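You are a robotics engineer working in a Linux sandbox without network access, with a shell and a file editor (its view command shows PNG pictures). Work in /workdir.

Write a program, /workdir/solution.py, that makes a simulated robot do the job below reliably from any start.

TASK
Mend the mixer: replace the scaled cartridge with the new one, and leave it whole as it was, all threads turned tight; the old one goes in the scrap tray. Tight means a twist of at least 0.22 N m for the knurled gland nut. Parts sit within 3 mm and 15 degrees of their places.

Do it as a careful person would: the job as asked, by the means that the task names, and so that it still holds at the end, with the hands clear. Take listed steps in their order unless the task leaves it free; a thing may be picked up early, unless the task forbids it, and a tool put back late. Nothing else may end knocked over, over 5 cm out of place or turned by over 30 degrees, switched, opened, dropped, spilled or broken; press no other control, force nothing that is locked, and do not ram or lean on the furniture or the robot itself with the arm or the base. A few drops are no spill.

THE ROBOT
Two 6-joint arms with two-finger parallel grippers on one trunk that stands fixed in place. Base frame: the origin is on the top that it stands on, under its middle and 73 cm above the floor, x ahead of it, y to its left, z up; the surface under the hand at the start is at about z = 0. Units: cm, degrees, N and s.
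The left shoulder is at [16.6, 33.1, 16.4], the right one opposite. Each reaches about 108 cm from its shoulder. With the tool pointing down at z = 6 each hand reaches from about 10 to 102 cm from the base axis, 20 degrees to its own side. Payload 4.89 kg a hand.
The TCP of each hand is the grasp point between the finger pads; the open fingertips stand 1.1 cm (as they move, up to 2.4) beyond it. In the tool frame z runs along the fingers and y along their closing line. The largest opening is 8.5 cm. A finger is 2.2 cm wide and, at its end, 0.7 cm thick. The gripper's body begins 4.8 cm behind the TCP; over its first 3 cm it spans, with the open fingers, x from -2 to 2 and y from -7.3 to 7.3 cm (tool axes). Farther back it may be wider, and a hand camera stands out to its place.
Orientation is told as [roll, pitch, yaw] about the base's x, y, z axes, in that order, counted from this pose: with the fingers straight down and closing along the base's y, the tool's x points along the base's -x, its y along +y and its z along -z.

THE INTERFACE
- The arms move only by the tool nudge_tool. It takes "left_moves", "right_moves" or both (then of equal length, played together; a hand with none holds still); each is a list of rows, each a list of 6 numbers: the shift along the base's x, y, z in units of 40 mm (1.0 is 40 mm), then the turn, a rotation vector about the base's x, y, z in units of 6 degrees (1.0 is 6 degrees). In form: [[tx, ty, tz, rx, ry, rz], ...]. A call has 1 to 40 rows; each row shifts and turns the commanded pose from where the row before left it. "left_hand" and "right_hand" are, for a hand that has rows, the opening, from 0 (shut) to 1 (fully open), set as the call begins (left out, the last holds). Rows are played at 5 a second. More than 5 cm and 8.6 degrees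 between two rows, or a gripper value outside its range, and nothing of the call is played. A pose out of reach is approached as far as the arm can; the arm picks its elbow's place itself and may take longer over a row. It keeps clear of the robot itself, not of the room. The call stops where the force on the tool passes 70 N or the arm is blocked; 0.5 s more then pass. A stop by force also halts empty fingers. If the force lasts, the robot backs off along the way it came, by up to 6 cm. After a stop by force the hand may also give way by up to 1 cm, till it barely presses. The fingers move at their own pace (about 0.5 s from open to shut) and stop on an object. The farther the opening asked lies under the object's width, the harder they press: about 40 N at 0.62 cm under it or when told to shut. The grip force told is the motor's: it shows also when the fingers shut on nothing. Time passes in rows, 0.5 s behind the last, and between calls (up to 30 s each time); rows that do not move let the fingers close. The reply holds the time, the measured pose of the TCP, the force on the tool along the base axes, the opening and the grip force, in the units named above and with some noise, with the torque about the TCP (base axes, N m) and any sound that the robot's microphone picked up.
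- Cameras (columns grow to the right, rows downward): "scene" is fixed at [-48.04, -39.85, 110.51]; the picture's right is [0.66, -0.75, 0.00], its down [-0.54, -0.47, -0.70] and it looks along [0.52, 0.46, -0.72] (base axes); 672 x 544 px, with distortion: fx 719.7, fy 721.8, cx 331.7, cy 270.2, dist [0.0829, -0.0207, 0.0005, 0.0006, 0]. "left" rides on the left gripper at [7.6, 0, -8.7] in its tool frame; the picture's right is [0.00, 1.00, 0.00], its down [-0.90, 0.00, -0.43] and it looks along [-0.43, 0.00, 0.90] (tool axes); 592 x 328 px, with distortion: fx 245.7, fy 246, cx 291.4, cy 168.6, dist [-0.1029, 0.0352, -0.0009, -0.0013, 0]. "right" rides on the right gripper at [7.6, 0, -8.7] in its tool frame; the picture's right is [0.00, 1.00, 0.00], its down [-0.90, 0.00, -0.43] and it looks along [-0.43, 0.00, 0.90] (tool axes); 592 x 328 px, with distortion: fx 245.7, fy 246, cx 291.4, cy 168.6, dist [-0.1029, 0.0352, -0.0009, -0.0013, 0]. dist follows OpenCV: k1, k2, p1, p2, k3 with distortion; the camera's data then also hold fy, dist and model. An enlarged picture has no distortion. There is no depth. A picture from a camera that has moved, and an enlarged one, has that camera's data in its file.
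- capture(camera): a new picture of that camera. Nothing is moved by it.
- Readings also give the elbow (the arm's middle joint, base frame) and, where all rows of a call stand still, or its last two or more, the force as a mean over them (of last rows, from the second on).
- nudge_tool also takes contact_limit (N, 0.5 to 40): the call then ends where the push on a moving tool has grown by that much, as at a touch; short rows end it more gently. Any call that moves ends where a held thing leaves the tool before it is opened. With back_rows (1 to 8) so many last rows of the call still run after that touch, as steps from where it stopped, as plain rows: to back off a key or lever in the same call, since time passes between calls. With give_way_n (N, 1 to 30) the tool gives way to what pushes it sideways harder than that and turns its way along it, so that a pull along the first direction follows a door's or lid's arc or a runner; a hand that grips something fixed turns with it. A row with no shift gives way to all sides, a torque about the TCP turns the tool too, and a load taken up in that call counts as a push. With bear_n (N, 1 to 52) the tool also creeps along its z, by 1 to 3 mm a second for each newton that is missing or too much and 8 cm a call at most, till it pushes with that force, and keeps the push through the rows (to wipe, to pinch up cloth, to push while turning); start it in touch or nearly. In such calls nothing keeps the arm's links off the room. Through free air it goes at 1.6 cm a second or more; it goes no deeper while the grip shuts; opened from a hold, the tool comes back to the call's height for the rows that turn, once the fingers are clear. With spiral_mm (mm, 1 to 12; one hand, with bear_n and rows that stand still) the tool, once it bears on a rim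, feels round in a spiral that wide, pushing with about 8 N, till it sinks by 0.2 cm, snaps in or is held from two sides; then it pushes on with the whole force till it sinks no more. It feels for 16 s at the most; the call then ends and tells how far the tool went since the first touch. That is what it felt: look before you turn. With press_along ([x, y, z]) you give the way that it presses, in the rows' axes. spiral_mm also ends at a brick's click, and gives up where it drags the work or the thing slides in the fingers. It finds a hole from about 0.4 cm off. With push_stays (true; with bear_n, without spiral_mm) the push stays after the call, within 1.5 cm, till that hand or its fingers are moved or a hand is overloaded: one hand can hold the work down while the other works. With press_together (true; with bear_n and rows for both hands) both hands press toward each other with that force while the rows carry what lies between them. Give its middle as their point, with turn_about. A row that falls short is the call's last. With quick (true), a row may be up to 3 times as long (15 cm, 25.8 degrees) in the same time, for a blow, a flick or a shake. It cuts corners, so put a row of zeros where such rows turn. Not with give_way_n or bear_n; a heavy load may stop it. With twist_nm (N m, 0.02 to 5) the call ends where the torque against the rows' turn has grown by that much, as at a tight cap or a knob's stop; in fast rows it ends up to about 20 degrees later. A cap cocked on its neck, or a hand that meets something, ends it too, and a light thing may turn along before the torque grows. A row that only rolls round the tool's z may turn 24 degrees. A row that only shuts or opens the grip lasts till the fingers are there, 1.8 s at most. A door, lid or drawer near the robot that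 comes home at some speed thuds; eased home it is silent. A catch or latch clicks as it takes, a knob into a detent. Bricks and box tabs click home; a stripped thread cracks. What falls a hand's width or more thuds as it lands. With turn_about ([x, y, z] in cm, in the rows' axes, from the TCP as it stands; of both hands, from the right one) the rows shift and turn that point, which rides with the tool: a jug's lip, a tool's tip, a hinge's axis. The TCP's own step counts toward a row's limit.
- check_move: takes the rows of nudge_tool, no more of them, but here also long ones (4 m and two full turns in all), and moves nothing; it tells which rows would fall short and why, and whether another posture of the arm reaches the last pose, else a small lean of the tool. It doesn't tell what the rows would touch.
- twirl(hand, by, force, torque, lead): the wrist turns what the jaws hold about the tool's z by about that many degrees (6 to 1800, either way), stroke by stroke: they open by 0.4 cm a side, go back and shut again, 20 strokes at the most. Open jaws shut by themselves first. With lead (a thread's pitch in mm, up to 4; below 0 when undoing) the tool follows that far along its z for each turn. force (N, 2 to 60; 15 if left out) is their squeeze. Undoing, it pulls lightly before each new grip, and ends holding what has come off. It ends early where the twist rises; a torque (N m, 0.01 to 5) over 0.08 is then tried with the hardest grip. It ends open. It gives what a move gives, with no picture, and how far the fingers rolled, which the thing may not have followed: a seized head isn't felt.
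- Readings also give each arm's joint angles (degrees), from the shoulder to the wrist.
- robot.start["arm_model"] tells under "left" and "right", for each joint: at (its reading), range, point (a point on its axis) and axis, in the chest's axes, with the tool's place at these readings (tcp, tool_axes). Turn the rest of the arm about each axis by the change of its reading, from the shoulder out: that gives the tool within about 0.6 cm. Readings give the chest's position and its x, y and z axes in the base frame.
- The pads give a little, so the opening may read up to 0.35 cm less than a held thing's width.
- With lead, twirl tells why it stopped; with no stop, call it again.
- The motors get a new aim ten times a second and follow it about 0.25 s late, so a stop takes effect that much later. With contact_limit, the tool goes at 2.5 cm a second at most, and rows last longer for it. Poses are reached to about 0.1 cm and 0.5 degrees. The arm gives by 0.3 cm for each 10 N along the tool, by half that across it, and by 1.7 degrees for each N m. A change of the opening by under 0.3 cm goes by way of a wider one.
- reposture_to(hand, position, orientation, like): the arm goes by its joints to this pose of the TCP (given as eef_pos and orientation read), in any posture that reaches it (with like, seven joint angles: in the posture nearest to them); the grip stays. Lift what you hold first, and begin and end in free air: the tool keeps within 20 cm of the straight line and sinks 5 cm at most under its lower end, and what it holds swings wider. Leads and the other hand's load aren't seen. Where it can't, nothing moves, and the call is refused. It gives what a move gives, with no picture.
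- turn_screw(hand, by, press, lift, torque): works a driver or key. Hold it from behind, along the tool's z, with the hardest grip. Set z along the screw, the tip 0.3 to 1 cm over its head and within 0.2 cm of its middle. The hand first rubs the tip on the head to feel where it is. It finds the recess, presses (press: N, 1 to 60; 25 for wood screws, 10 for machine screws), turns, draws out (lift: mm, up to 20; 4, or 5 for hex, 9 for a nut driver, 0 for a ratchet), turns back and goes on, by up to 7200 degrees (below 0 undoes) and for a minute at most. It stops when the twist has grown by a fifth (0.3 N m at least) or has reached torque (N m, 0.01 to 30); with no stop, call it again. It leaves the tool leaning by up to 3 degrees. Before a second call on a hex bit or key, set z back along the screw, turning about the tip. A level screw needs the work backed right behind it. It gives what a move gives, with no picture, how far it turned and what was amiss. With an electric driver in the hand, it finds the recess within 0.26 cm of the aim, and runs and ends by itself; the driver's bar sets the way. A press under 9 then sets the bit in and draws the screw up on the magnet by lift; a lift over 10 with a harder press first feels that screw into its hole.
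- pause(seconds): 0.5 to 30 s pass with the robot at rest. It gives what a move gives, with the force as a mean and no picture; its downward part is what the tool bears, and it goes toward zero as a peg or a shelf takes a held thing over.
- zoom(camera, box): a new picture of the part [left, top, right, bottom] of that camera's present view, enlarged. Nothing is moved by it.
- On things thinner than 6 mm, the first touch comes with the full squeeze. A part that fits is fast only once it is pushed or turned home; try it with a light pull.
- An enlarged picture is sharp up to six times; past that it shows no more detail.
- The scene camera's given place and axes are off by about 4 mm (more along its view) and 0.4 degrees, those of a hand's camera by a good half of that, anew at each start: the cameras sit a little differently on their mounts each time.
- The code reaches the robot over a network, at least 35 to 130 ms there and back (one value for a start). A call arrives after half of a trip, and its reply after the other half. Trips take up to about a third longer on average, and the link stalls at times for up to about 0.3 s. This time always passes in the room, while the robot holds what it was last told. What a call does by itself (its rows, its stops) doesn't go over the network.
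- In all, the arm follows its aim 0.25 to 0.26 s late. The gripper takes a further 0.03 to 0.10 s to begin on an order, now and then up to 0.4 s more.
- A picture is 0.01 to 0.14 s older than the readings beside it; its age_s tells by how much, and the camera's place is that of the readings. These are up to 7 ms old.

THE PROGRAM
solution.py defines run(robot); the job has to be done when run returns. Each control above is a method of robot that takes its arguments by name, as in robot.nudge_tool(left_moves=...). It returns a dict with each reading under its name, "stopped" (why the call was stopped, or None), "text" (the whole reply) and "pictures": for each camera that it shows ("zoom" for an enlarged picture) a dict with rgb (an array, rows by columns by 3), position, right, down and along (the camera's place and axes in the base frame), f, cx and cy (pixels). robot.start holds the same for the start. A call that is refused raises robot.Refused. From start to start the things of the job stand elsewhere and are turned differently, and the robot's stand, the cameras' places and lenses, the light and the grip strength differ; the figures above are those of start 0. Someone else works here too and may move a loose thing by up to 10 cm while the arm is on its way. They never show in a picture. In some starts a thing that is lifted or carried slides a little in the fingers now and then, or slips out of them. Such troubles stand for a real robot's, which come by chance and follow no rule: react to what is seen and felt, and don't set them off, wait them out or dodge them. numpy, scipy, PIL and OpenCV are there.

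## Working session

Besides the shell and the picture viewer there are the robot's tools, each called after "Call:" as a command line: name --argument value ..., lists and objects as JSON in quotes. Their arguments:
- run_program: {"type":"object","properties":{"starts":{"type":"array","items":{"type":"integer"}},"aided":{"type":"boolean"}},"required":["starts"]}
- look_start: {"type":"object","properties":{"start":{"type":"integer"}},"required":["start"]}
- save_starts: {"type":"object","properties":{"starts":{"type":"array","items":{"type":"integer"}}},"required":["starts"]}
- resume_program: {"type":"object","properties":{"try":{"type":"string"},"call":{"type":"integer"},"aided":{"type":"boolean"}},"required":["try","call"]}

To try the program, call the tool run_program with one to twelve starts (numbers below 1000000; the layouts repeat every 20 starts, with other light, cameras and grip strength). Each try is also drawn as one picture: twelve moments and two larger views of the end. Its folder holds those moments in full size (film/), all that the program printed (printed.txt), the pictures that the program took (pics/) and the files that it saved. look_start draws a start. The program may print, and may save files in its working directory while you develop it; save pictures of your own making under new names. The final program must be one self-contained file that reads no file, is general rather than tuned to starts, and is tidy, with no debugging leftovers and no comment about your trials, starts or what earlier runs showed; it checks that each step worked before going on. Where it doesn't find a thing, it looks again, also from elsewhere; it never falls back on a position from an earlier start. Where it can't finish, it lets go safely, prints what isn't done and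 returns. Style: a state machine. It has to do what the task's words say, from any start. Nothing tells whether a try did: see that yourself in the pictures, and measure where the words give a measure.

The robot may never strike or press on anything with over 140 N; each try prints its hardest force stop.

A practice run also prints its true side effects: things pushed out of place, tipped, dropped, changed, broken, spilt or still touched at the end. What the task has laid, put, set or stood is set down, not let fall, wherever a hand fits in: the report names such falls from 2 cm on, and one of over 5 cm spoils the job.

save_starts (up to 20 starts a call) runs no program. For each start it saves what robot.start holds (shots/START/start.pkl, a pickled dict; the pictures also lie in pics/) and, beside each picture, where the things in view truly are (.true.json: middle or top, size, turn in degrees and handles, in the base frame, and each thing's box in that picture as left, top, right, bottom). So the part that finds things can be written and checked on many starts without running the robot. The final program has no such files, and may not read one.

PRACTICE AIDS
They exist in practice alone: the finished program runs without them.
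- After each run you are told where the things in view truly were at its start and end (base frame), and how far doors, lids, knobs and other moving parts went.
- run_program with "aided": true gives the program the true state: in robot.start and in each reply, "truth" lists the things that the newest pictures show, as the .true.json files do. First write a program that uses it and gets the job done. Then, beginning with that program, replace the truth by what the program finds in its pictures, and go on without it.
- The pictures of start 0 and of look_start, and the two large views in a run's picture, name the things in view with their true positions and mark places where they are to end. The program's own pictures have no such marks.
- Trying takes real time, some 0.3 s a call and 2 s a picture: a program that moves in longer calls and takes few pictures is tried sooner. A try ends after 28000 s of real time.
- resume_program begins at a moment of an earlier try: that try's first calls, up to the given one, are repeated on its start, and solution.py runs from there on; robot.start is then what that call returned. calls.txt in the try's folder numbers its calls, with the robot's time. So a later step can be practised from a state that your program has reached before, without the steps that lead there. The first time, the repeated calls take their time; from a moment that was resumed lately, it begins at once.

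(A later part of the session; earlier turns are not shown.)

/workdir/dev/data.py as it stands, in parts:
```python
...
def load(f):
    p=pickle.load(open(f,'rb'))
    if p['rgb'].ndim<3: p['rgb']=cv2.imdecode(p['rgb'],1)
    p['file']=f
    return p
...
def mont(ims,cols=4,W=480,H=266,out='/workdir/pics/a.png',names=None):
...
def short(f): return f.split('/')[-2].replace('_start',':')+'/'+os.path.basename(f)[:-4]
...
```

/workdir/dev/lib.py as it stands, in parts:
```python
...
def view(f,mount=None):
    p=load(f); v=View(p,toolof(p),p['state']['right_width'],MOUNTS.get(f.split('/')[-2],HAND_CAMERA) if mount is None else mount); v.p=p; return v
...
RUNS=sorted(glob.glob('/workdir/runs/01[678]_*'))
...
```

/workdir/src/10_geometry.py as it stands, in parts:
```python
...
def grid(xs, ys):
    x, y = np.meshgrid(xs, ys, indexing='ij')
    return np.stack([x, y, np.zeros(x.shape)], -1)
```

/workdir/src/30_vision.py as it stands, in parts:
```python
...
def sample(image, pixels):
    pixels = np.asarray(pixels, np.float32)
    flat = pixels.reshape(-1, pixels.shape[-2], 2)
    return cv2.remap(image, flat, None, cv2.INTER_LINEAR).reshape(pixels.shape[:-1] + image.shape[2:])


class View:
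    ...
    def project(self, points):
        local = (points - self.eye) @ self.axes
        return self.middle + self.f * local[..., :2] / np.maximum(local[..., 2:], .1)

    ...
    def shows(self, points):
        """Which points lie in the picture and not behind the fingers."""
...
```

```bash
cd /workdir && cat dev/harness.py dev/data.py dev/lib.py dev/t_col.py; ls runs; ls runs/018_start10 runs/018_start10/* | head -120
```

```text
# ---- development harness (not part of the final program) ----
import pickle as _pk, time as _tm
class _Spy:
    def __init__(s, robot):
        s._r = robot; s.start = robot.start; s.Refused = robot.Refused; s.n = 0; s.out = open('out.txt', 'w'); s.cost = {}; s.tag = ''; s.log = open('log.txt', 'w'); s.last = robot.start
    def __getattr__(s, name):
        f = getattr(s._r, name)
        def g(**k):
            t0 = _tm.time(); r = f(**k); s.n += 1; dt = _tm.time() - t0; s.log.write('(%.1f) ' % dt)
            key = name + ('' if name != 'check_move' or 'every row' in r['text'] else '_no'); s.cost[key] = s.cost.get(key, 0) + np.array([1, dt])
            if 'right_eef_pos' in r: s.last = r
            kk = {a: (len(b) if 'moves' in a else (round(b, 2) if isinstance(b, float) else b)) for a, b in k.items()}
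            h = 'left' if 'left_moves' in k and 'right_moves' not in k else 'right'
            if r.get('pictures'):
                for key, p in r['pictures'].items():
                    q = dict(p); q['rgb'] = cv2.imencode('.png', p['rgb'])[1]
                    q['state'] = {a: b for a, b in s.last.items() if a not in ('pictures', 'text', 'arm_model', 'truth')}
                    q['truth'] = r.get('truth'); q['camera'] = k.get('camera'); q['tag'] = s.tag; q['own'] = 'right_eef_pos' in r
                    _pk.dump(q, open('%03d_%s.pkl' % (s.n, s.tag), 'wb'))
                s.log.write('%d %s %s %s\n' % (s.n, name, s.tag, kk))
            elif name == 'check_move':
                if 'every row' not in r['text']: s.log.write('   check %s\n' % r['text'][:200].replace('\n', ' '))
            else:
                extra = [l for l in r['text'].split('\n') if not l.startswith(('t:', 'left_', 'right_', 'chest', 'right joints', 'left joints'))]
                s.log.write('%d %s %s t=%s p=%s o=%s F=%s T=%s w=%s gf=%s %s\n' % (s.n, name[:5], kk, r['t'], r[h+'_eef_pos'], r[h+'_orientation'], r[h+'_contact_force'], r[h+'_ft_torque'], r[h+'_width'], r[h+'_gripper_force'],
                    ' | '.join(extra).replace("the force on the tool changed by as much as was asked; the commanded pose now lies on the row's line, as far along as the tool got", 'CONTACT')))
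            s.log.flush()
            return r
        return g
_run = run
def run(robot):
    import builtins
    spy = _Spy(robot)
    def _print(*a, **k):
        spy.out.write('[%d] ' % spy.n + ' '.join(map(str, a)) + '\n'); spy.out.flush(); (builtins.print('[%d]' % spy.n, *a) if str(a[0]).isupper() or a[0] in ('real',) or str(a[0]).startswith('!') else 0); spy.log.write('## ' + ' '.join(map(str, a)) + '\n')
    globals()['print'] = _print
    t0 = _tm.time()
    try: _run(spy)
    finally: print('real', round(_tm.time() - t0), {a: np.round(b).tolist() for a, b in spy.cost.items()})
import pickle,glob,cv2,numpy as np,os
def load(f):
    p=pickle.load(open(f,'rb'))
    if p['rgb'].ndim<3: p['rgb']=cv2.imdecode(p['rgb'],1)
    p['file']=f
    return p
def truth(p,k):
    for t in p['truth'] or []:
        if k in t['name'] and 'centre' in t: return t
def mont(ims,cols=4,W=480,H=266,out='/workdir/pics/a.png',names=None):
    o=[]
    for i,im in enumerate(ims):
        s=min(W/im.shape[1],H/im.shape[0]); im=cv2.resize(im,None,fx=s,fy=s,interpolation=cv2.INTER_AREA if s<1 else cv2.INTER_CUBIC)
        if im.ndim==2: im=np.dstack([im]*3)
        c=np.zeros((H,W,3),np.uint8); c[:im.shape[0],:im.shape[1]]=im[:H,:W,::-1]
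        if names: cv2.putText(c,names[i],(4,14),0,.45,(0,255,255),1)
        o.append(c)
    while len(o)%cols: o.append(o[0]*0)
    cv2.imwrite(out,np.vstack([np.hstack(o[i:i+cols]) for i in range(0,len(o),cols)]))
def short(f): return f.split('/')[-2].replace('_start',':')+'/'+os.path.basename(f)[:-4]
if __name__=='__main__':
    import sys
    fs=[f for a in sys.argv[1:] for f in sorted(glob.glob('/workdir/runs/'+a+'.pkl'))]
    mont([load(f)['rgb'] for f in fs],int(os.environ.get('C',4)),int(os.environ.get('W',480)),int(os.environ.get('H',266)),names=[short(f) for f in fs])
import sys,glob; sys.path.insert(0,'/workdir/dev')
from data import *
for _f in sorted(glob.glob('/workdir/src/[1-4]*.py')): exec(compile(open(_f).read(),_f,'exec'))
np.set_printoptions(precision=2,suppress=True,linewidth=200)
def toolof(p):
    st=p['state']; return frame(st['right_eef_pos'],turn('xyz',*st['right_orientation'])@np.diag([-1.,1,-1]))
try: MOUNTS=pickle.load(open('/workdir/dev/mounts.pkl','rb'))
except: MOUNTS={}
def view(f,mount=None):
    p=load(f); v=View(p,toolof(p),p['state']['right_width'],MOUNTS.get(f.split('/')[-2],HAND_CAMERA) if mount is None else mount); v.p=p; return v
def tpose(t,h=None):
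    y=t['yaw']+90; c=np.array(t['centre'],float)
    if 'lever' in t['name']: c=c+1.95*towards(y)
    c[2]-=t['size'][2]/2
    return frame(c,turn('z',y))
def draw(v,shape,pose,im=None,col=(255,0,255),k=2):
    if im is None: im=cv2.resize(v.rgb,None,fx=k,fy=k,interpolation=cv2.INTER_CUBIC)
    k=im.shape[1]/v.rgb.shape[1]
    for u in v.outline(shape,pose)[1]: cv2.circle(im,tuple(np.int32(((u+.5)*k-.5)*16)),14,col,-1,cv2.LINE_AA,4)
    return im
def crop(v,im,pose,half=3.5,z=1.5):
    k=im.shape[1]/v.rgb.shape[1]; c=apply(pose,(0,0,z)); u=v.project(c)*k; r=int(half*v.scale(c)*k)
    return cv2.getRectSubPix(im,(2*r,2*r),tuple(map(float,u)))
RUNS=sorted(glob.glob('/workdir/runs/01[678]_*'))
K=dict(new=NEW,scaled=OLD,ring=RING,nut=NUT,dome=DOME,lever=LEVER)
from lib import *
from collections import defaultdict
S=defaultdict(list)
def lc(c): c=np.log(np.array(c,float)+6); return np.array([c[0]-c[1],c[2]-c[1],c.mean()])
for r in RUNS:
    fs=sorted(glob.glob(r+'/*survey.pkl'))+sorted(glob.glob(r+'/*wide_*.pkl'))+sorted(glob.glob(r+'/*dropped_*.pkl'))
    v=view(fs[0]); px=v.rgb.reshape(-1,3).astype(float); px=px[px[:,1]>1.1*px[:,0]]; T=lc(np.median(px,0)); S['table'].append(T); M=None
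    for f in fs:
        v=view(f)
        g=np.log(cv2.blur(v.rgb.astype(np.float32),(3,3))+6).reshape(-1,3); g=np.c_[g[:,0]-g[:,1],g[:,2]-g[:,1],g.mean(1)]-T; m=np.hypot(g[:,0],g[:,1])<.12
        S['tablevar'].append(np.median(g[m],0))
        def add(n,P):
            if v.shows(P): S[n].append(lc(sample(v.rgb,v.project(P)[None])[0])-T)
        for t in v.p['truth']:
            if 'centre' not in t or t['tilt']>5: continue
            c=np.array(t['centre']); n=t['name']; e=unit(at_height(v.eye-c,0))
            if 'dome' in n and c[2]>6 and M is None: M=at_height(c,0)
            if 'tray' in n: add('tray',at_height(c,.4))
            if 'leaf' in n: add('paper',at_height(c+9.4*towards(t['yaw']-90),.6))
            if c[2]>3.7: continue
            if 'new' in n: add('blue',c+e*1.)
            if 'scaled' in n: add('cream',c+e*1.)
            if 'nut' in n: add('brass',c+[0,1.4,1.5])
            if 'ring' in n: add('ring',c+[0,1.15,.4])
            if 'dome' in n: add('dome',c+[0,1.4,2])
            if 'lever' in n: add('lever',c+[0,0,.8])
        if M is not None and 'survey' in f: add('plate',M+[0,6*np.sign(v.eye[1]-M[1]),.8])
for k,a in S.items(): a=np.array(a); print(k,len(a),*np.percentile(a,[2,10,50,90,98],axis=0).T)
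002_start1
003_start1
004_start1
005_start1
006_start1
007_start1
008_start1
009_start1
010_start1
011_start1
012_start1
013_start1
014_start1
015_start2
016_start0
016_start10
016_start2
017_start11
017_start12
017_start13
017_start14
017_start15
017_start3
017_start4
017_start5
017_start6
017_start7
017_start8
017_start9
018_start16
018_start17
018_start18
018_start19
018_start21
018_start23
018_start25
018_start29
018_start30
018_start34ls: cannot access 'runs/018_start10': No such file or directory
ls: cannot access 'runs/018_start10/*': No such file or directory
```

```bash
cd /workdir && cat dev/p2.py | sed -n 68,200p; cat dev/ba.py dev/t_hand.py; ls runs/018_start21; cat runs/018_start21/log.txt | head -60
```

```text
        if r['stopped']: self.resync()
        return r
    def grip(self, opening):
        return self.nudge([[0] * 6], opening=opening)

H = 16.
PARTS = {'lever': (11.55, 2.57, 2.6), 'dome': (8.5, 3.5, 4.7), 'nut': (8.4, 3.0, 4.0), 'ring': (9.6, 2.41, 2.9), 'scaled': (9.9, 6.29, 1.6), 'new': (9.9, 5.9, 1.6)}
def run(robot):
    R, L = Arm(robot, 'right'), Arm(robot, 'left')
    T = {}
    def note(r):
        for t in r['truth']:
            if 'centre' in t:
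                for k in list(PARTS) + ['tray', 'leaflet']:
                    if k in t['name']:
                        if k in T and k != held[0] and np.linalg.norm(np.array(T[k]['centre']) - t['centre']) > .5: print('moved', k, T[k]['centre'], '->', t['centre'], t['yaw'], t['tilt'])
                        T[k] = t
    held = [None]
    def snap(tag, at=None, half=4.):
        robot.tag = tag
        if at is None: r = robot.capture(camera='right')
        else:
            c = R.pos + R.rot @ [7.55, 0, -8.68]; A = np.array([[0, 1, 0], [-.9025, 0, -.431], [-.431, 0, .9025]]) @ R.rot.T
            d = A @ (np.array(at) - c); u, v = 291.4 + 245.7 * d[0] / d[2], 168.6 + 246 * d[1] / d[2]; a = half * 245.7 / d[2]; b = a * 592 / 328
            u = np.clip(u, b, 592 - b); v = np.clip(v, a, 328 - a)
            r = robot.zoom(camera='right', box=[int(u - b), int(v - a), int(u + b), int(v + a)])
        note(r); return r
    def inhand(k, tag):
        r = snap(tag + '_' + k, R.pos + [0, 0, -1], 3.6)
        if not any(k in t['name'] for t in r['truth']): snap('lost_' + k); robot.tag = 'scene'; note(robot.capture(camera='scene'))
        t = T[k]; print(tag, k, 'rel', np.round((np.array(t['centre']) - R.pos) @ R.rot, 2), 'yaw', round(wrap(t['yaw'] - R.yaw)), 'tilt', t['tilt'], 'w', R.width, 'gf', R.squeeze)
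        if R.width < 1: print('DROPPED', k, t); robot.pause(seconds=2); R.move([*R.aim[:2], 25], opening=8.5); snap('drop'); robot.tag = 'scene'; note(robot.capture(camera='scene')); print(T[k]); raise StopIteration
    def axis(k):
        c = np.array(T[k]['centre'][:2])
        return c - 1.95 * np.array([math.sin(math.radians(T[k]['yaw'])), -math.cos(math.radians(T[k]['yaw']))]) if k == 'lever' else c
    def travel(xy, yaw, z=H, **k):
        if R.aim[2] < H - .3: R.move([*R.aim[:2], H], step=2.5)
        R.move([*xy, z], yaw, **k)
    def down(xy, z, opening=None):
        R.move([*xy, z + 3.5], step=2.5, opening=opening); return R.move([*xy, z], step=.35, contact_limit=6)
    def setdown(k, xy, yaw):
        travel(xy, yaw); inhand(k, 'carried'); R.move([*xy, PARTS[k][1] + 1.5], step=2.5); R.move([*xy, PARTS[k][1] - .3], step=.15, contact_limit=4)
        print('set', k, R.pos); R.grip(PARTS[k][2] + 2); R.move([*xy, 11], step=2.5); snap('parked_' + k, [*xy, 1.5]); held[0] = None; print('  ', T[k]['centre'], T[k]['tilt'])
    def fetch(k):
        for i in range(3):
            xy = axis(k)
            yaws = [R.unwrap(T[k]['yaw'] + 90, xy)] if k == 'lever' else [R.unwrap(y, xy) for y in [0, 30, -30, 60, 90, -60, 120, -90, 150, 180, -120, -150]]
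            z = PARTS[k][1] + (.05 if k != 'new' else 0)
            for yaw in yaws:
                if R.can(([*R.aim[:2], max(H, R.aim[2])], R.yaw, 0), ([*xy, H], yaw, 0), ([*xy, z], yaw, 0)): break
            else: print('CANNOT REACH', k, xy); raise StopIteration
            travel(xy, yaw, opening=8.5); snap('wide_' + k); 
            if np.linalg.norm(axis(k) - xy) > 1: continue
            R.move([*xy, z + 8], step=2.5); snap('table_' + k, [*xy, z / 2 + .5], 4.5)
            if np.linalg.norm(axis(k) - xy) > 1: continue
            down(axis(k), z, PARTS[k][2] + 2); R.grip(0); held[0] = k; inhand(k, 'gripped')
            R.move([*R.aim[:2], H], step=2.5); inhand(k, 'lifted'); return
    try:
        note(robot.start)
        L.move([*L.pos[:2], 42]); R.move([*R.pos[:2], 42])
        h0 = L.heading(L.pos)
        for h in np.linspace(h0, 160, 5):
            a = math.radians(h); L.move([*(L.base + 17 * np.array([math.cos(a), math.sin(a)]) + 13.3 * np.array([math.sin(a), -math.cos(a)])), 70], 90)
        print('left', L.pos, L.joints, L.reply['left_elbow'])
        for i, (xy, yaw) in enumerate([((34, -18), 0), ((30, -18), 180), ((30, 6), 180), ((30, 28), 180), ((30, 22), 0)]):
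            R.move([*xy, 38], yaw); snap('survey')
        M = axis('dome'); print('mixer', M, {k: (T[k]['centre'][:2], T[k]['yaw']) for k in ['new', 'tray', 'leaflet']})
        R.move([*M, 36], 0)
        for yaw, z, off in [(0, 26, (0, 0)), (-60, 17, (0, 0)), (60, 15.5, (0, -3)), (150, 17, (0, 0)), (0, 16, (0, 0))]:
            if R.can(([*(M + off), z], yaw, 0)): R.move([*(M + off), z], yaw); snap('cal', [*M, 4], 8.5)
            else: print('no cal', yaw)
        def boxd(P, t, size):
            a = math.radians(t['yaw']); d = P - t['centre'][:2]; l = np.abs(np.c_[d @ [math.cos(a), math.sin(a)], d @ [-math.sin(a), math.cos(a)]]) - np.array(size[:2]) / 2
            return np.linalg.norm(np.maximum(l, 0), axis=1)
        def spot():
            P = np.mgrid[14:50:1., -35:40:1.].reshape(2, -1).T
            d = [boxd(P, T['tray'], [12, 10]) + 1, boxd(P, T['leaflet'], [42, 19.3]) - 2, boxd(P, dict(centre=M - [2.3, 0], yaw=0), [14.6, 14]), np.hypot(*P.T) - 12, np.hypot(*(P - R.base).T) - 20]
            d += [np.hypot(*(P - T[k]['centre'][:2]).T) - 3 for k in PARTS if k in T and k != held[0]]
            P = P[np.min(d, 0) > 5.5]
            for p in P[np.argsort(np.hypot(*(P - M).T))][::7]:
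                if R.can(([*p, H], 0, 0), ([*p, 2.4], 0, 0)): return p
        rng = np.random.default_rng(int(M[0] * 1000 + M[1] * 10 + abs(T['tray']['yaw'])))
        def drop(k, a, b):
            u = rng.choice([.25, .5, .75, 1, 1]) if k != 'new' else rng.choice([0, .3, .6]); p = a + (b - a) * u
            R.move([*p, H - 1], R.yaw if k == 'new' else 0); robot.tag = 'x'
            r = R.move([*(p + (b - a) * .2 * rng.integers(2)), H - 1], step=1, opening=R.width + .35); h = [l for l in r['text'].split('\n') if 'heard' in l]
            r = robot.pause(seconds=3); h += [l for l in r['text'].split('\n') if 'heard' in l]
            R.resync(); R.move([*p, 26], opening=8.5); r = snap('dropwide_' + k)
            if not any(k in t['name'] for t in r['truth']):
                R.move([*p, 40], 150); snap('dropwide_' + k); robot.tag = 'scene'; note(robot.capture(camera='scene'))
            c = T[k]['centre']
            for yaw in (0, 100):
                if R.can(([*c[:2], 30], yaw, 0), ([*c[:2], 16], yaw, 0)) and boxd(np.array([c[:2]]), T['leaflet'], [42, 19.3])[0] > 6:
                    R.move([*R.aim[:2], 30]); R.move([*c[:2], 30], yaw); R.move([*c[:2], 16]); snap('dropped_' + k, c, 5)
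            R.move([*R.aim[:2], 30]); R.move([*M, 30], 0)
            print('DROP', k, 'u', u, 'from', np.round(p - M, 1), 'to', np.round(np.array(T[k]['centre'][:2]) - M, 1), T[k]['centre'][2], 'tilt', T[k]['tilt'], 'went', round(float(np.hypot(*(np.array(c[:2]) - p))), 1), 'then', round(float(np.hypot(*(np.array(c[:2]) - T[k]['centre'][:2]))), 1), ''.join(h)[7:30]); held[0] = None
        for k in ['lever', 'dome', 'nut', 'ring', 'scaled']:
            travel(M, 0, opening=8.5); R.move([*M, PARTS[k][0] + 6], step=2); 
            down(M, PARTS[k][0], PARTS[k][2] + 2); held[0] = k
            if k == 'nut':
                r = R.read(robot.twirl(hand='right', by=-60, force=40, lead=-1.5)); R.resync(); print('loosen', r['stopped'], R.pos, R.yaw)
                h = R.heading(M); z = PARTS[k][0]
                for i in range(8):
                    R.move([*M, z], R.yaw); R.roll(h - 160 - R.yaw); R.grip(0); R.roll(320, twist_nm=.3); tq = R.torque[2]
                    r = R.move([*M, z + .6], step=.1, contact_limit=6); print('stroke', i, R.pos, R.yaw, tq, R.force, bool(r['stopped'])); 
                    if not r['stopped']: break
                    R.grip(6); z += .13
            R.grip(0); 
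            R.move([*M, R.aim[2] + 1.5], step=.3); R.move([*M, H], step=1.5)
            drop(k, M, spot())
            if np.hypot(*(np.array(T[k]['centre'][:2]) - M)) < 3 and T[k]['centre'][2] > 4: break
        fetch('new'); p = R.aim[:2].copy(); drop('new', p, M)
    except StopIteration: pass
TW=-1
from lib import *
import time
print(HAND_CAMERA)
SC=disc(.4);DOT=disc(.45); OBS=[]; t0=time.time(); rad=[]
G=grid(*[np.arange(-.8,.81,.08)]*2).reshape(-1,3)
for ri,r in enumerate(RUNS):
    for f in sorted(glob.glob(r+'/*_cal.pkl')):
        v=view(f,HAND_CAMERA); M=at_height(truth(v.p,'dome')['centre'],0)
        for k,P in enumerate([(3.8,5.8,.8),(3.8,-5.8,.8),(-3.8,5.8,.8),(-3.8,-5.8,.8),(0,0,11.1)]):
            sh=DOT if k==4 else SC; p=frame(M+P); s=sweep(sh,p,v,G,1.5); p=frame(M+P+G[s.argmax()])
            p=settle(sh,p,[v],(.3,.3,0,0,0,0),.08); m=match(sh,p,v)
            if m>.62: OBS.append((ri,v,k,M,v.project(p[:3,3]),m)); rad.append((k==4,[match(disc(x),p,v) for x in np.arange(.36,.5,.02)]))
print(len(OBS),time.time()-t0,np.percentile([o[-1] for o in OBS],[5,25,50,95]))
for d in (0,1): print(np.mean([x[1] for x in rad if x[0]==d],0))
n=len(RUNS)
def mount(x): return HAND_CAMERA@frame(x[:3],Rotation.from_rotvec(x[3:6],degrees=True).as_matrix())
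def res(x):
    g=x[:5]; R=x[5:].reshape(n,10); ms=[mount(r) for r in R]; out=[]
    for ri,v,k,M,u,m in OBS:
        v.remount(ms[ri]); P=[(g[0],g[1],g[2]),(g[0],-g[1],g[2]),(-g[0],g[1],g[2]),(-g[0],-g[1],g[2]),(g[4]+R[ri,8],R[ri,9],g[3])][k]
        out+=list((v.project(M+P+[*R[ri,6:8],0])-u)/.4)
    return np.r_[out,(g[2]-.9)*100,(R/[.25,.25,.25,.25,.25,.25,.2,.2,.05,.05]).ravel()]
s=least_squares(res,np.r_[3.8,5.8,.8,11.1,0,np.zeros(10*n)],loss='soft_l1')
print(s.x[:5].round(3)); print(s.x[5:].reshape(n,10)); print(np.percentile(np.abs(s.fun[:2*len(OBS)])*.4,[50,90,99,100]))
pickle.dump({r.split('/')[-1]:mount(x) for r,x in zip(RUNS,s.x[5:].reshape(n,10))},open('/workdir/dev/mounts.pkl','wb'))
from lib import *
import time
def in_hand(shape,pose,v):
    axes=v.tool[:3,:3]
    g=grid(np.arange(-.3,.31,.075),np.arange(-.9,.91,.075)).reshape(-1,3)[:,[0,2,1]]
    s=sweep(shape,pose,v,g@axes.T,2.)-.3*g[:,0]**2-.02*g[:,2]**2
    p=frame(g[s.argmax()]@axes.T)@pose
    p=settle(shape,p,[v],(.15,.04,.4,.5,2,4),.08,axes)
    return p,match(shape,p,v)
for k in sys.argv[1:]:
    kd=K[k]; E=[]; t0=time.time()
    for f in sorted(glob.glob(f'/workdir/runs/01[67]*/*_{k}.pkl')):
        if f.split('_')[-2] not in('gripped','lifted','carried','above'): continue
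        v=view(f); t=truth(v.p,k)
        if t is None or v.opening<1 or t['tilt']>20: continue
        tp=tpose(t); p0=frame(v.tool[:3,3]-kd.hold*UP,tp[:3,:3])
        p,m=in_hand(kd.shape,p0,v)
        d=(apply(p,(0,0,t['size'][2]/2))-apply(tp,(0,0,t['size'][2]/2)))@v.tool[:3,:3]; ax=p[:3,2]@v.tool[:3,:3]
        E.append([*d,math.degrees(ax[0]),wrap(bearing(p[:3,0])-bearing(tp[:3,0])) if kd.period else 0,m])
        if np.abs(d).max()>.25 or m<.4: print(short(f),np.array(E[-1]),t['tilt'])
    E=np.array(E); print(k,len(E),'mean',E.mean(0),'sd',E.std(0),'minm',E[:,-1].min().round(2),round((time.time()-t0)/len(E),2))
009_survey.pkl
011_survey.pkl
013_survey.pkl
015_survey.pkl
017_survey.pkl
021_cal.pkl
024_cal.pkl
027_cal.pkl
030_cal.pkl
033_cal.pkl
046_dropwide_lever.pkl
063_dropwide_dome.pkl
068_dropped_dome.pkl
073_dropped_dome.pkl
112_dropwide_nut.pkl
129_dropwide_ring.pkl
134_dropped_ring.pkl
139_dropped_ring.pkl
154_dropwide_scaled.pkl
159_dropped_scaled.pkl
164_dropped_scaled.pkl
169_wide_new.pkl
171_table_new.pkl
175_gripped_new.pkl
177_lifted_new.pkl
182_dropwide_new.pkl
187_dropped_new.pkl
192_dropped_new.pkl
calls.txt
film
film.png
log.txt
out.txt
pics
printed.txt
solution.py
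(1.0) 1 nudge {'left_moves': 3} t=1.2 p=[59.21, 53.16, 42.02] o=[0.0, -0.1, 0.0] F=[-0.8, -0.1, -0.3] T=[0.02, 0.0, 0.01] w=8.54 gf=0.0 
(0.8) 2 nudge {'right_moves': 2} t=2.2 p=[46.86, -7.55, 41.97] o=[0.0, 0.0, 0.1] F=[0.4, 0.9, 0.4] T=[-0.04, -0.06, 0.01] w=8.54 gf=0.1 
(2.4) 3 nudge {'left_moves': 12} t=5.4 p=[27.23, 37.44, 70.08] o=[0.0, -0.1, 90.1] F=[0.1, -0.3, -0.2] T=[0.01, -0.01, 0.01] w=8.54 gf=0.1 
(1.8) 4 nudge {'left_moves': 4} t=6.8 p=[26.23, 49.88, 69.99] o=[0.0, 0.2, 90.0] F=[-0.7, 0.6, -0.1] T=[-0.01, 0.01, 0.05] w=8.54 gf=0.1 
(1.0) 5 nudge {'left_moves': 4} t=8.2 p=[18.41, 59.63, 70.03] o=[-0.1, 0.1, 90.0] F=[-0.2, -1.0, 0.1] T=[-0.02, -0.01, 0.0] w=8.54 gf=0.0 
(1.1) 6 nudge {'left_moves': 4} t=9.6 p=[6.75, 63.6, 69.99] o=[-0.1, 0.0, 90.0] F=[0.4, 0.9, 0.5] T=[-0.01, 0.02, -0.01] w=8.54 gf=0.1 
(1.1) 7 nudge {'left_moves': 4} t=11.0 p=[-5.37, 60.25, 69.9] o=[-0.1, -0.2, 90.0] F=[0.2, -0.8, 0.0] T=[0.04, -0.04, 0.02] w=8.54 gf=0.1 
## left [-5.37 60.25 69.9 ] [-160.7, -11.6, 0.0, 34.7, 23.0, 89.8, -70.8] [14.33, 39.69, 58.02]
(1.9) 8 nudge {'right_moves': 5} t=12.6 p=[34.2, -18.08, 38.16] o=[0.2, -0.1, 0.1] F=[-0.4, 0.4, 0.1] T=[-0.03, 0.03, 0.02] w=8.54 gf=0.0 
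(1.3) 9 capture survey {'camera': 'right'}
(3.8) 10 nudge {'right_moves': 23} t=17.9 p=[30.03, -18.01, 38.0] o=[0.0, 0.0, -179.8] F=[0.1, -0.2, 0.2] T=[0.02, -0.02, 0.04] w=8.54 gf=0.0 
(1.9) 11 capture survey {'camera': 'right'}
(1.5) 12 nudge {'right_moves': 6} t=19.8 p=[30.19, 6.28, 38.01] o=[0.3, 0.0, 180.0] F=[0.7, -0.2, -0.3] T=[0.0, 0.0, 0.03] w=8.54 gf=0.0 
(1.4) 13 capture survey {'camera': 'right'}
(1.3) 14 nudge {'right_moves': 6} t=21.7 p=[30.13, 27.88, 38.15] o=[0.1, 0.0, -180.0] F=[0.6, -0.9, -0.5] T=[-0.03, -0.01, -0.02] w=8.54 gf=0.1 
(1.2) 15 capture survey {'camera': 'right'}
(3.9) 16 nudge {'right_moves': 23} t=27.0 p=[30.08, 22.0, 38.01] o=[0.0, 0.1, -0.1] F=[1.0, 0.2, -0.3] T=[0.01, 0.0, -0.02] w=8.54 gf=0.0 
(1.6) 17 capture survey {'camera': 'right'}
## mixer [24. 10.] {'new': ([30.3, 0.4], -23.0), 'tray': ([20.3, -5.6], -105.0), 'leaflet': ([49.1, 6.5], -100.0)}
(1.3) 18 nudge {'right_moves': 4} t=28.5 p=[23.89, 9.99, 35.86] o=[0.2, 0.1, 0.0] F=[0.0, -0.5, 0.7] T=[-0.01, -0.02, 0.0] w=8.54 gf=0.0 
(0.2) (1.0) 20 nudge {'right_moves': 3} t=29.8 p=[24.1, 10.07, 25.73] o=[-0.1, 0.2, 0.0] F=[-1.0, -0.5, 1.0] T=[0.05, 0.0, 0.03] w=8.54 gf=0.0 
(1.2) 21 zoom cal {'camera': 'right', 'box': [168, 49, 413, 186]}
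(0.2) (1.6) 23 nudge {'right_moves': 8} t=32.2 p=[24.02, 10.1, 17.0] o=[-0.2, -0.1, -60.2] F=[0.5, 0.1, 0.6] T=[-0.01, 0.01, 0.01] w=8.54 gf=0.0 
(1.6) 24 zoom cal {'camera': 'right', 'box': [126, 50, 456, 233]}
(0.3) (2.7) 26 nudge {'right_moves': 15} t=36.0 p=[24.11, 7.07, 15.52] o=[0.3, 0.0, 60.0] F=[-0.1, -0.6, -0.5] T=[-0.03, -0.01, 0.01] w=8.54 gf=0.0 
(1.3) 27 zoom cal {'camera': 'right', 'box': [140, 79, 474, 264]}
(0.3) (2.4) 29 nudge {'right_moves': 12} t=39.1 p=[24.07, 10.08, 16.98] o=[0.0, 0.1, 150.1] F=[-0.4, -0.1, -0.1] T=[-0.02, 0.01, 0.0] w=8.54 gf=0.1 
(1.7) 30 zoom cal {'camera': 'right', 'box': [127, 50, 457, 233]}
(0.4) (3.1) 32 nudge {'right_moves': 19} t=43.7 p=[24.09, 10.03, 16.03] o=[0.0, -0.1, 0.1] F=[1.0, -0.8, 0.7] T=[0.0, -0.01, -0.01] w=8.54 gf=0.0 
(1.4) 33 zoom cal {'camera': 'right', 'box': [118, 48, 463, 239]}
(0.7) 34 nudge {'right_moves': 1, 'right_hand': 1.0} t=44.6 p=[24.09, 10.03, 16.03] o=[0.0, -0.1, 0.1] F=[-0.9, -0.6, -0.5] T=[0.0, 0.04, -0.01] w=8.54 gf=0.1 
(1.2) 35 nudge {'right_moves': 1} t=45.4 p=[24.06, 10.08, 17.48] o=[0.0, -0.1, 0.1] F=[-0.3, -0.2, 0.7] T=[-0.02, 0.04, 0.0] w=8.54 gf=0.0 
(1.0) 36 nudge {'right_moves': 1, 'right_hand': 0.54} t=46.9 p=[24.09, 10.12, 15.14] o=[0.0, -0.1, 0.1] F=[-1.0, -0.2, 0.7] T=[0.01, 0.01, 0.0] w=4.56 gf=0.0 
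(2.1) 37 nudge {'contact_limit': 6, 'right_moves': 10} t=49.5 p=[24.05, 9.95, 11.57] o=[0.0, -0.1, 0.1] F=[-0.2, -0.5, 0.0] T=[-0.02, 0.01, 0.02] w=4.56 gf=0.0 
(1.7) 38 nudge {'right_moves': 1, 'right_hand': 0.0} t=50.5 p=[24.05, 9.96, 11.58] o=[0.0, -0.1, 0.1] F=[-0.8, 0.6, 0.4] T=[0.02, 0.02, -0.02] w=2.53 gf=26.9 
(3.1) 39 nudge {'right_moves': 6} t=52.3 p=[24.06, 10.06, 13.12] o=[0.0, -0.1, 0.1] F=[0.0, 0.3, -0.9] T=[-0.03, 0.0, 0.0] w=2.53 gf=26.6 
(1.5) 40 nudge {'right_moves': 2} t=53.3 p=[23.95, 10.04, 16.15] o=[0.0, -0.1, 0.1] F=[-0.3, 0.3, -0.2] T=[0.0, -0.02, -0.01] w=2.53 gf=27.1 
(0.3) (1.0) 42 nudge {'right_moves': 1} t=54.1 p=[24.06, 13.32, 15.12] o=[-0.1, -0.1, 0.1] F=[-1.2, 0.1, -0.4] T=[0.0, -0.02, -0.04] w=2.53 gf=27.0 
(1.1) 43 nudge {'right_moves': 1, 'right_hand': 0.34} t=55.1 p=[24.06, 13.29, 15.12] o=[0.0, -0.1, 0.1] F=[-0.5, 0.4, -0.2] T=[0.02, 0.02, -0.01] w=2.84 gf=0.0 heard: thud
(2.5) 44 pause {'seconds': 3} t=58.7 p=[24.06, 13.28, 15.12] o=[0.0, -0.1, 0.1] F=[-0.4, -0.9, -0.8] T=[-0.01, -0.02, 0.0] w=2.84 gf=0.0 
(1.7) 45 nudge {'right_moves': 3, 'right_hand': 1.0} t=59.9 p=[23.92, 13.22, 25.92] o=[0.1, -0.1, 0.1] F=[0.0, -0.6, 0.0] T=[0.0, 0.0, -0.02] w=8.51 gf=0.0 
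(1.4) 46 capture dropwide_lever {'camera': 'right'}
(0.3)    check right hand would fall short: row 6, 7, 8 (row 6: the arm would meet the other arm; short by 3.6 cm and 0.0 degrees; no clear posture reaches the last pose from here)
(0.5)    check right hand would fall short: row 5, 6, 7, 8, 9, 10, 11 (row 5: the arm would meet the other arm; short by 4.6 cm and 15.0 degrees; no clear posture reaches the last pose from here)
(0.8) 49 nudge {'right_moves': 1} t=61.0 p=[23.98, 13.29, 29.91] o=[0.1, -0.1, 0.1] F=[0.0, 0.2, -0.9] T=[0.03, 0.01, -0.02] w=8.51 gf=0.0 
(0.8) 50 nudge {'right_moves': 1} t=61.8 p=[24.05, 9.99, 29.75] o=[0.1, 0.0, 0.1] F=[-0.1, -0.7, -0.1] T=[0.02, 0.01, -0.04] w=8.51 gf=0.1 
## DROP lever u 0.25 from [0.  3.2] to [-9.  32.4] 1.1 tilt 90 went 30.5 then 0.0 thud
(1.1) 51 nudge {'right_moves': 4, 'right_hand': 1.0} t=63.2 p=[23.89, 10.13, 15.86] o=[-0.1, 0.0, 0.1] F=[0.8, 0.5, -0.5] T=[-0.01, -0.01, -0.01] w=8.51 gf=0.1 
(0.7) 52 nudge {'right_moves': 1} t=64.0 p=[23.97, 10.12, 14.37] o=[0.0, -0.1, 0.1] F=[-0.1, -0.1, 0.7] T=[-0.01, -0.02, 0.06] w=8.51 gf=0.2 
(1.9) 53 nudge {'right_moves': 1, 'right_hand': 0.79} t=65.3 p=[24.09, 10.0, 11.91] o=[0.0, -0.1, 0.1] F=[-0.6, -0.3, 0.1] T=[0.0, 0.01, 0.0] w=6.7 gf=0.0 
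(2.2) 54 nudge {'contact_limit': 6, 'right_moves': 10} t=67.8 p=[24.01, 10.01, 8.45] o=[0.0, -0.1, 0.1] F=[0.3, -0.1, 0.2] T=[0.0, 0.01, 0.0] w=6.7 gf=0.0 
(2.1) 55 nudge {'right_moves': 1, 'right_hand': 0.0} t=69.5 p=[24.02, 10.01, 8.48] o=[0.0, -0.1, 0.1] F=[-0.5, -1.1, 2.6] T=[-0.01, 0.0, 0.0] w=4.7 gf=26.9 
(3.6) 56 nudge {'right_moves': 6} t=71.3 p=[23.97, 9.98, 9.91] o=[0.0, -0.2, 0.1] F=[1.4, 0.9, -1.3] T=[0.03, -0.08, -0.01] w=4.7 gf=26.9 heard: pop
(2.4) 57 nudge {'right_moves': 5} t=72.9 p=[24.03, 9.87, 16.02] o=[0.0, -0.1, 0.1] F=[0.0, 0.1, -0.4] T=[-0.03, -0.01, 0.0] w=4.7 gf=26.4 
(0.3) (1.5) 59 nudge {'right_moves': 2} t=74.0 p=[24.18, 16.48, 14.89] o=[0.0, -0.1, 0.1] F=[-0.3, 0.3, -0.4] T=[0.01, 0.01, 0.04] w=4.7 gf=26.2 
(1.2) 60 nudge {'right_moves': 3, 'right_hand': 0.59} t=75.2 p=[24.05, 19.15, 14.89] o=[0.0, -0.1, 0.1] F=[0.3, 1.5, -0.2] T=[0.0, 0.01, 0.01] w=5.04 gf=0.1 heard: thud
(2.9) 61 pause {'seconds': 3} t=78.8 p=[24.05, 19.15, 14.89] o=[0.0, -0.1, 0.1] F=[0.1, 0.3, -1.2] T=[-0.01, 0.02, 0.05] w=5.04 gf=0.1 
(1.0) 62 nudge {'right_moves': 3, 'right_hand': 1.0} t=80.0 p=[24.11, 16.53, 26.13] o=[0.1, 0.1, 0.1] F=[-0.2, 0.2, -0.6] T=[0.0, 0.01, -0.02] w=8.52 gf=0.0 
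(1.2) 63 capture dropwide_dome {'camera': 'right'}
(0.3) (0.7) 65 nudge {'right_moves': 1} t=81.0 p=[23.9, 16.6, 30.08] o=[0.0, 0.2, 0.1] F=[0.8, -0.1, 0.2] T=[-0.02, 0.03, -0.01] w=8.52 gf=0.0 
```

```bash
cd /workdir && ls shots/0 shots/0/pics; python3 - <<'E'
import json,glob
import numpy as np
for s in range(20):
    T={}
    for f in sorted(glob.glob(f'shots/{s}/pics/*.true.json')):
        d=json.load(open(f))
        if s==0 and 'scene' in f: print(json.dumps(d)[:2500])
        for t in (d if isinstance(d,list) else d.get('things',d.get('truth'))):
            if 'centre' in t: T[t['name']]=t
    print(s,{k[:14]:(np.round(v['centre'][:2]).tolist(),round(v['yaw'])) for k,v in T.items() if any(w in k for w in ['new','tray','leaf','dome'])})
E
```

```text
shots/0:
pics
start.pkl

shots/0/pics:
000_left.json
000_left.png
000_left.true.json
000_right.json
000_right.png
000_right.true.json
000_scene.json
000_scene.png
000_scene.true.json
{"time_s": 0.0, "things": [{"name": "new cartridge", "centre": [9.2, 16.3, 3.2], "size": [3.1, 2.5, 6.4], "yaw": 48.0, "tilt": 0, "foot_top_z": [0.0, 6.4], "box": [304, 364, 313, 383]}, {"name": "mixer lever", "centre": [22.0, 20.0, 10.0], "size": [2.6, 6.5, 2.1], "yaw": -90.0, "tilt": 2, "foot_top_z": [8.8, 11.2], "box": [328, 279, 355, 303]}, {"name": "chrome dome", "centre": [24.0, 20.0, 6.9], "size": [4.7, 4.7, 3.9], "yaw": -90.0, "tilt": 0, "foot_top_z": [5.0, 8.9], "box": [336, 285, 361, 314]}, {"name": "scrap tray", "top": [25.0, -1.6, 0.4], "size": [11.4, 9.4], "yaw": 17.0}, {"name": "scrap tray", "centre": [25.0, -1.6, 1.3], "size": [12.0, 10.0, 2.5], "yaw": 17.0, "tilt": 0, "foot_top_z": [0.0, 2.5], "box": [405, 339, 475, 409]}, {"name": "mixer leaflet", "centre": [51.1, 28.3, 13.3], "size": [42.0, 19.3, 26.5], "yaw": -95.0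, "tilt": 0, "foot_top_z": [0.0, 26.5], "box": [304, 83, 508, 306]}]}
0 {'new cartridge': ([9.0, 16.0], 48), 'chrome dome': ([24.0, 20.0], -90), 'scrap tray': ([25.0, -2.0], 17), 'mixer leaflet': ([51.0, 28.0], -95)}
1 {'new cartridge': ([30.0, 0.0], -23), 'chrome dome': ([24.0, 10.0], -90), 'mixer leaflet': ([49.0, 6.0], -100)}
2 {'new cartridge': ([30.0, 32.0], 69), 'chrome dome': ([34.0, 20.0], -90), 'mixer leaflet': ([54.0, 21.0], -76), 'scrap tray': ([19.0, 4.0], 100)}
3 {'chrome dome': ([34.0, 15.0], -90), 'mixer leaflet': ([55.0, 19.0], -74), 'scrap tray': ([24.0, -14.0], -55)}
4 {'new cartridge': ([12.0, -8.0], -108), 'chrome dome': ([29.0, 10.0], -90), 'mixer leaflet': ([56.0, 0.0], -88), 'scrap tray': ([29.0, -5.0], 8)}
5 {'new cartridge': ([22.0, -6.0], -164), 'chrome dome': ([34.0, 5.0], -90), 'mixer leaflet': ([60.0, 5.0], -86), 'scrap tray': ([36.0, -16.0], 29)}
6 {'new cartridge': ([15.0, 4.0], -138), 'chrome dome': ([24.0, 20.0], -90), 'mixer leaflet': ([46.0, 21.0], -88), 'scrap tray': ([27.0, -2.0], 5)}
7 {'new cartridge': ([28.0, 32.0], -173), 'chrome dome': ([34.0, 20.0], -90), 'mixer leaflet': ([57.0, 14.0], -85), 'scrap tray': ([32.0, -2.0], -70)}
8 {'new cartridge': ([29.0, 9.0], 67), 'chrome dome': ([29.0, 20.0], -90), 'mixer leaflet': ([50.0, 16.0], -90), 'scrap tray': ([29.0, -14.0], -68)}
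9 {'new cartridge': ([24.0, -30.0], -174), 'chrome dome': ([29.0, 5.0], -90), 'mixer leaflet': ([53.0, 9.0], -100), 'scrap tray': ([34.0, -27.0], -87)}
10 {'new cartridge': ([10.0, 2.0], 169), 'chrome dome': ([24.0, 15.0], -90), 'mixer leaflet': ([40.0, 19.0], -86), 'scrap tray': ([19.0, -11.0], -122)}
11 {'new cartridge': ([20.0, 1.0], 40), 'chrome dome': ([34.0, 5.0], -90), 'mixer leaflet': ([55.0, 10.0], -94), 'scrap tray': ([34.0, -22.0], -170)}
12 {'new cartridge': ([45.0, 18.0], 87), 'chrome dome': ([34.0, 15.0], -90), 'mixer leaflet': ([59.0, 22.0], -93), 'scrap tray': ([32.0, -14.0], -79)}
13 {'new cartridge': ([40.0, 10.0], -34), 'chrome dome': ([34.0, 10.0], -90), 'mixer leaflet': ([56.0, 3.0], -97), 'scrap tray': ([30.0, -11.0], -64)}
14 {'new cartridge': ([30.0, -5.0], -47), 'chrome dome': ([29.0, 10.0], -90), 'mixer leaflet': ([52.0, 10.0], -78)}
15 {'new cartridge': ([20.0, -9.0], -98), 'chrome dome': ([24.0, 5.0], -90), 'mixer leaflet': ([44.0, 14.0], -72), 'scrap tray': ([32.0, -24.0], -73)}
16 {'new cartridge': ([31.0, 12.0], -164), 'chrome dome': ([24.0, 5.0], -90), 'mixer leaflet': ([47.0, 3.0], -88)}
17 {'chrome dome': ([34.0, 10.0], -90), 'mixer leaflet': ([60.0, 15.0], -82), 'scrap tray': ([34.0, -9.0], 98)}
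18 {'new cartridge': ([10.0, 0.0], -16), 'chrome dome': ([29.0, 15.0], -90), 'mixer leaflet': ([49.0, 24.0], -99)}
19 {'new cartridge': ([40.0, 5.0], 158), 'chrome dome': ([34.0, 20.0], -90), 'mixer leaflet': ([58.0, 14.0], -84)}
```

View /workdir/start0/pics/000_scene.png

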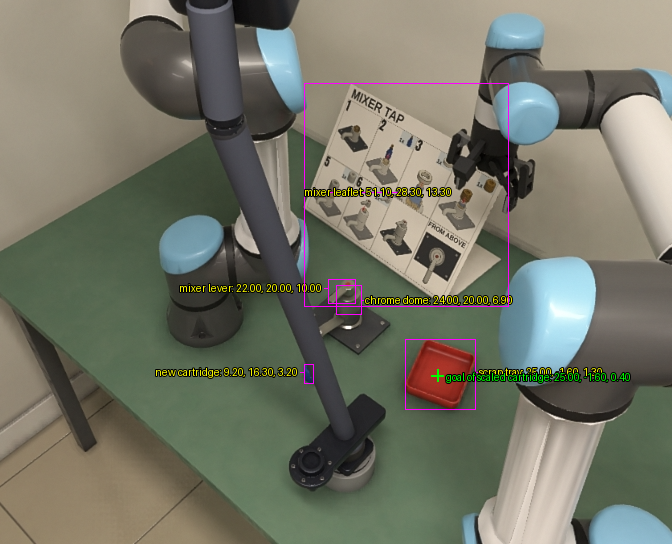

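```bash
cd /workdir && C=5 W=400 H=222 python3 dev/data.py '018_start1[689]/*survey' '018_start30/*survey' '018_start29/*survey'
```

```text
(no output)
```

View /workdir/pics/a.png

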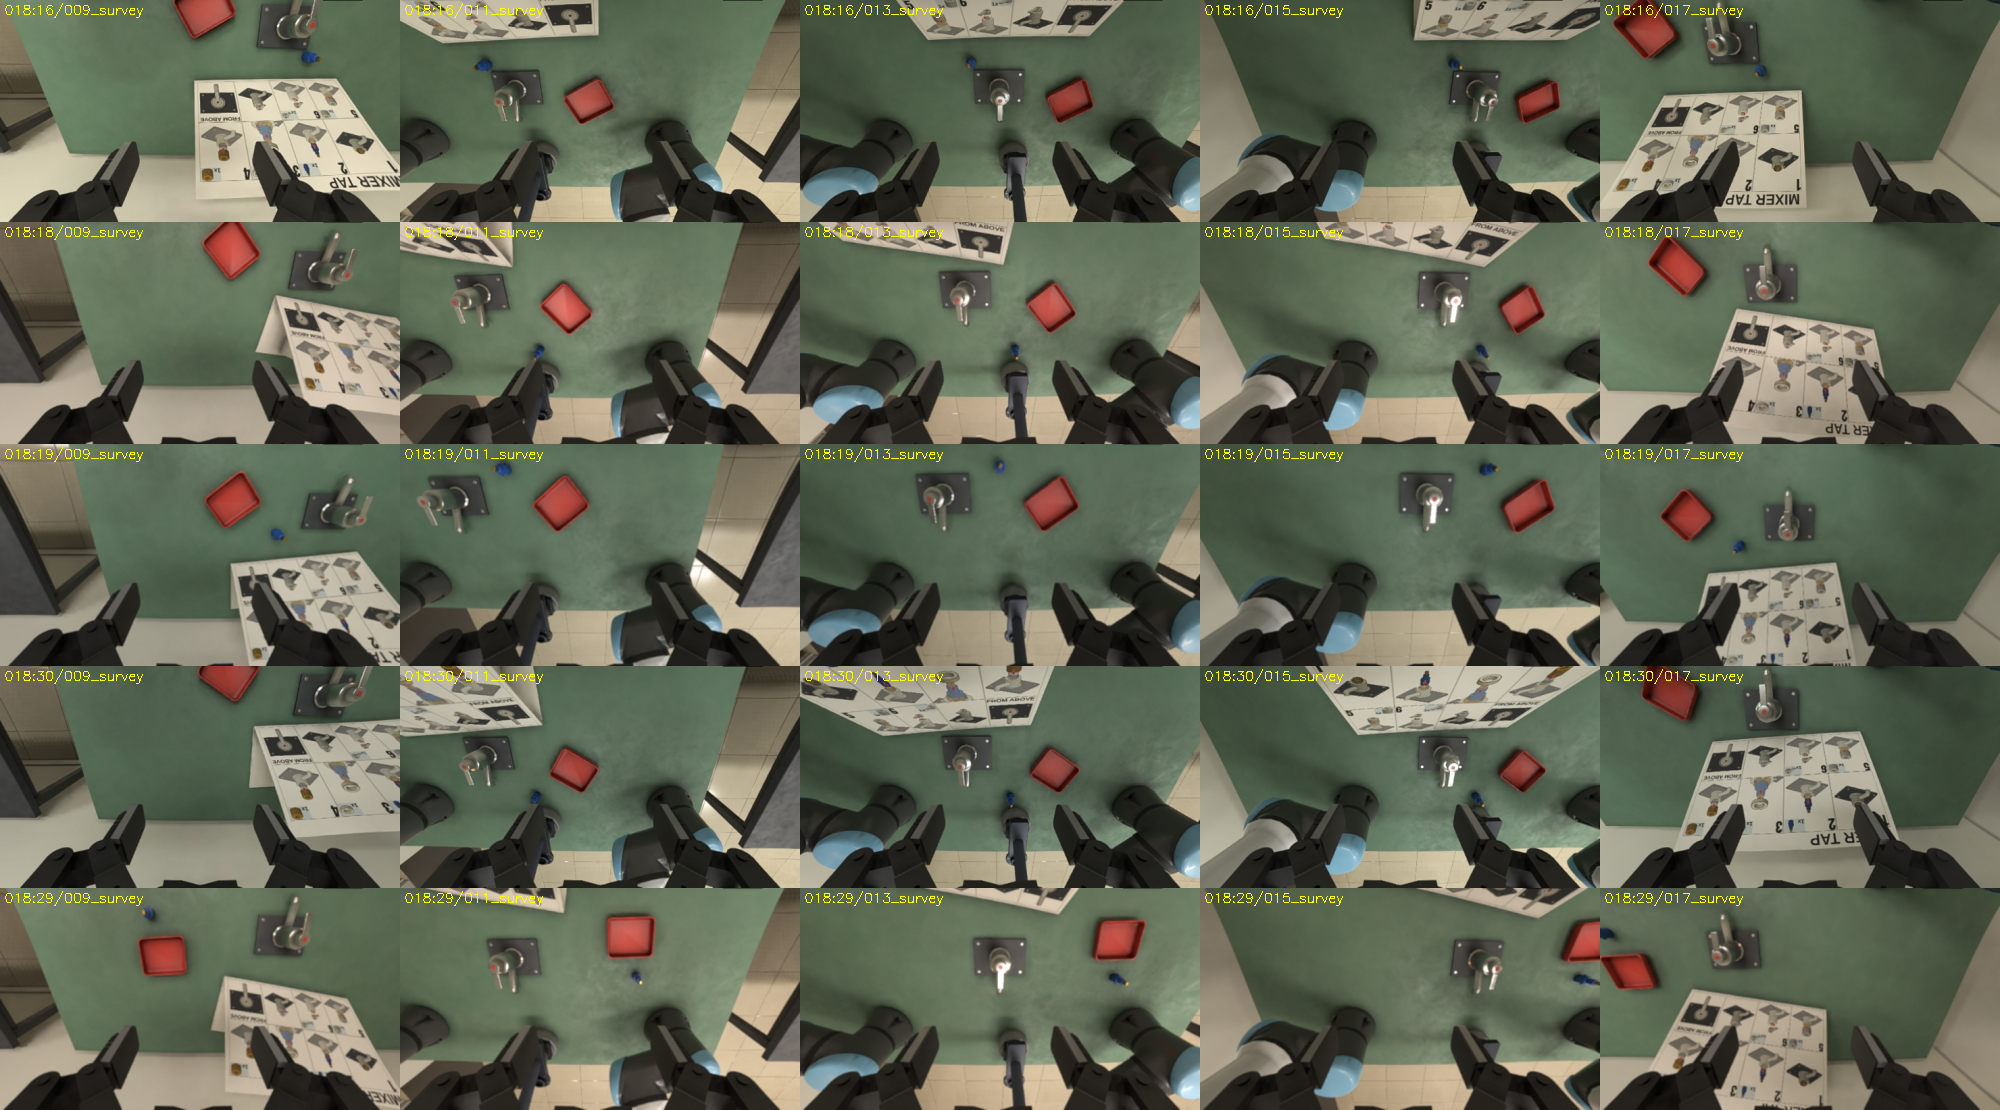

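```bash
cd /workdir && python3 dev/t_col.py; cat > dev/t_cls.py <<'E'
from lib import *
def tint(rgb):
    logs = np.log(np.asarray(rgb, np.float32) + 6)
    return np.stack([logs[..., 0] - logs[..., 1], logs[..., 2] - logs[..., 1], logs.mean(-1)], -1)
G=grid(np.arange(10,45,1.),np.arange(-25,35,1.))
ims=[];names=[]
for r in [r for r in RUNS if '018' in r][:10]:
    V=[view(f) for f in sorted(glob.glob(r+'/*survey.pkl'))]
    T=np.median(np.concatenate([tint(sample(v.rgb,v.project(G))[v.shows(G)]) for v in V]),0)
    fs=sorted(glob.glob(r+'/*dropwide*.pkl'))
    v=view(fs[min(int(sys.argv[1]),len(fs)-1)])
    t=tint(cv2.GaussianBlur(v.rgb.astype(np.float32),(0,0),1))-T
    a,b,c=t.transpose(2,0,1)
    im=np.zeros(t.shape,np.uint8)+60
    im[(a>.12)&(a<.4)&(b>-.15)&(b<.35)&(c>-.05)]=(255,255,255)
    im[(a>.1)&(a<.4)&(b>.08)&(b<.35)&(c<-.05)]=(0,0,0)
    im[(abs(a)<.1)&(abs(b)<.12)]=(0,140,0)
    im[(a>.4)&(b>-.35)]=(255,0,0)
    im[(a<.1)&(b>.45)]=(0,0,255)
    im[(a>.2)&(b<-.4)]=(255,200,0)
    ims+=[v.rgb,im]; names+=[short(v.p['file']),'']
mont(ims,4,names=names)
E
cd dev && python3 t_cls.py 3
```

```text
table 25 [-0.25 -0.22 -0.18 -0.16 -0.13] [-0.28 -0.25 -0.2  -0.18 -0.17] [4.3  4.42 4.6  4.71 4.81]
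tablevar 340 [-0.01 -0.01  0.    0.01  0.02] [-0.01 -0.01 -0.    0.01  0.01] [-0.21 -0.12 -0.    0.17  0.24]
tray 129 [0.4  0.56 1.07 1.22 1.25] [-0.2  -0.09  0.05  0.1   0.12] [-0.87 -0.57 -0.11  0.08  0.16]
plate 95 [0.16 0.17 0.18 0.2  0.2 ] [0.16 0.17 0.19 0.2  0.21] [-0.52 -0.45 -0.32 -0.19 -0.11]
paper 157 [0.2  0.21 0.22 0.23 0.24] [0.1  0.1  0.11 0.13 0.13] [0.26 0.36 0.49 0.59 0.67]
blue 144 [-0.46 -0.39 -0.29 -0.1   0.04] [0.5  0.65 0.75 0.81 0.84] [-0.9  -0.73 -0.44 -0.18 -0.04]
brass 70 [0.36 0.44 0.47 0.48 0.49] [-1.03 -1.   -0.96 -0.86 -0.33] [-0.46 -0.36 -0.22 -0.02  0.14]
dome 97 [0.21 0.21 0.22 0.23 0.24] [0.05 0.05 0.06 0.09 0.09] [-0.11  0.05  0.23  0.39  0.5 ]
ring 66 [0.18 0.2  0.22 0.23 0.23] [0.08 0.09 0.1  0.12 0.14] [0.57 0.64 0.73 0.89 0.93]
lever 94 [0.2  0.21 0.22 0.23 0.24] [0.04 0.05 0.07 0.1  0.12] [-0.28 -0.17  0.18  0.42  0.5 ]
cream 34 [0.28 0.29 0.3  0.32 0.33] [-0.09 -0.08 -0.06 -0.04 -0.03] [-0.31 -0.16  0.07  0.29  0.43]
```

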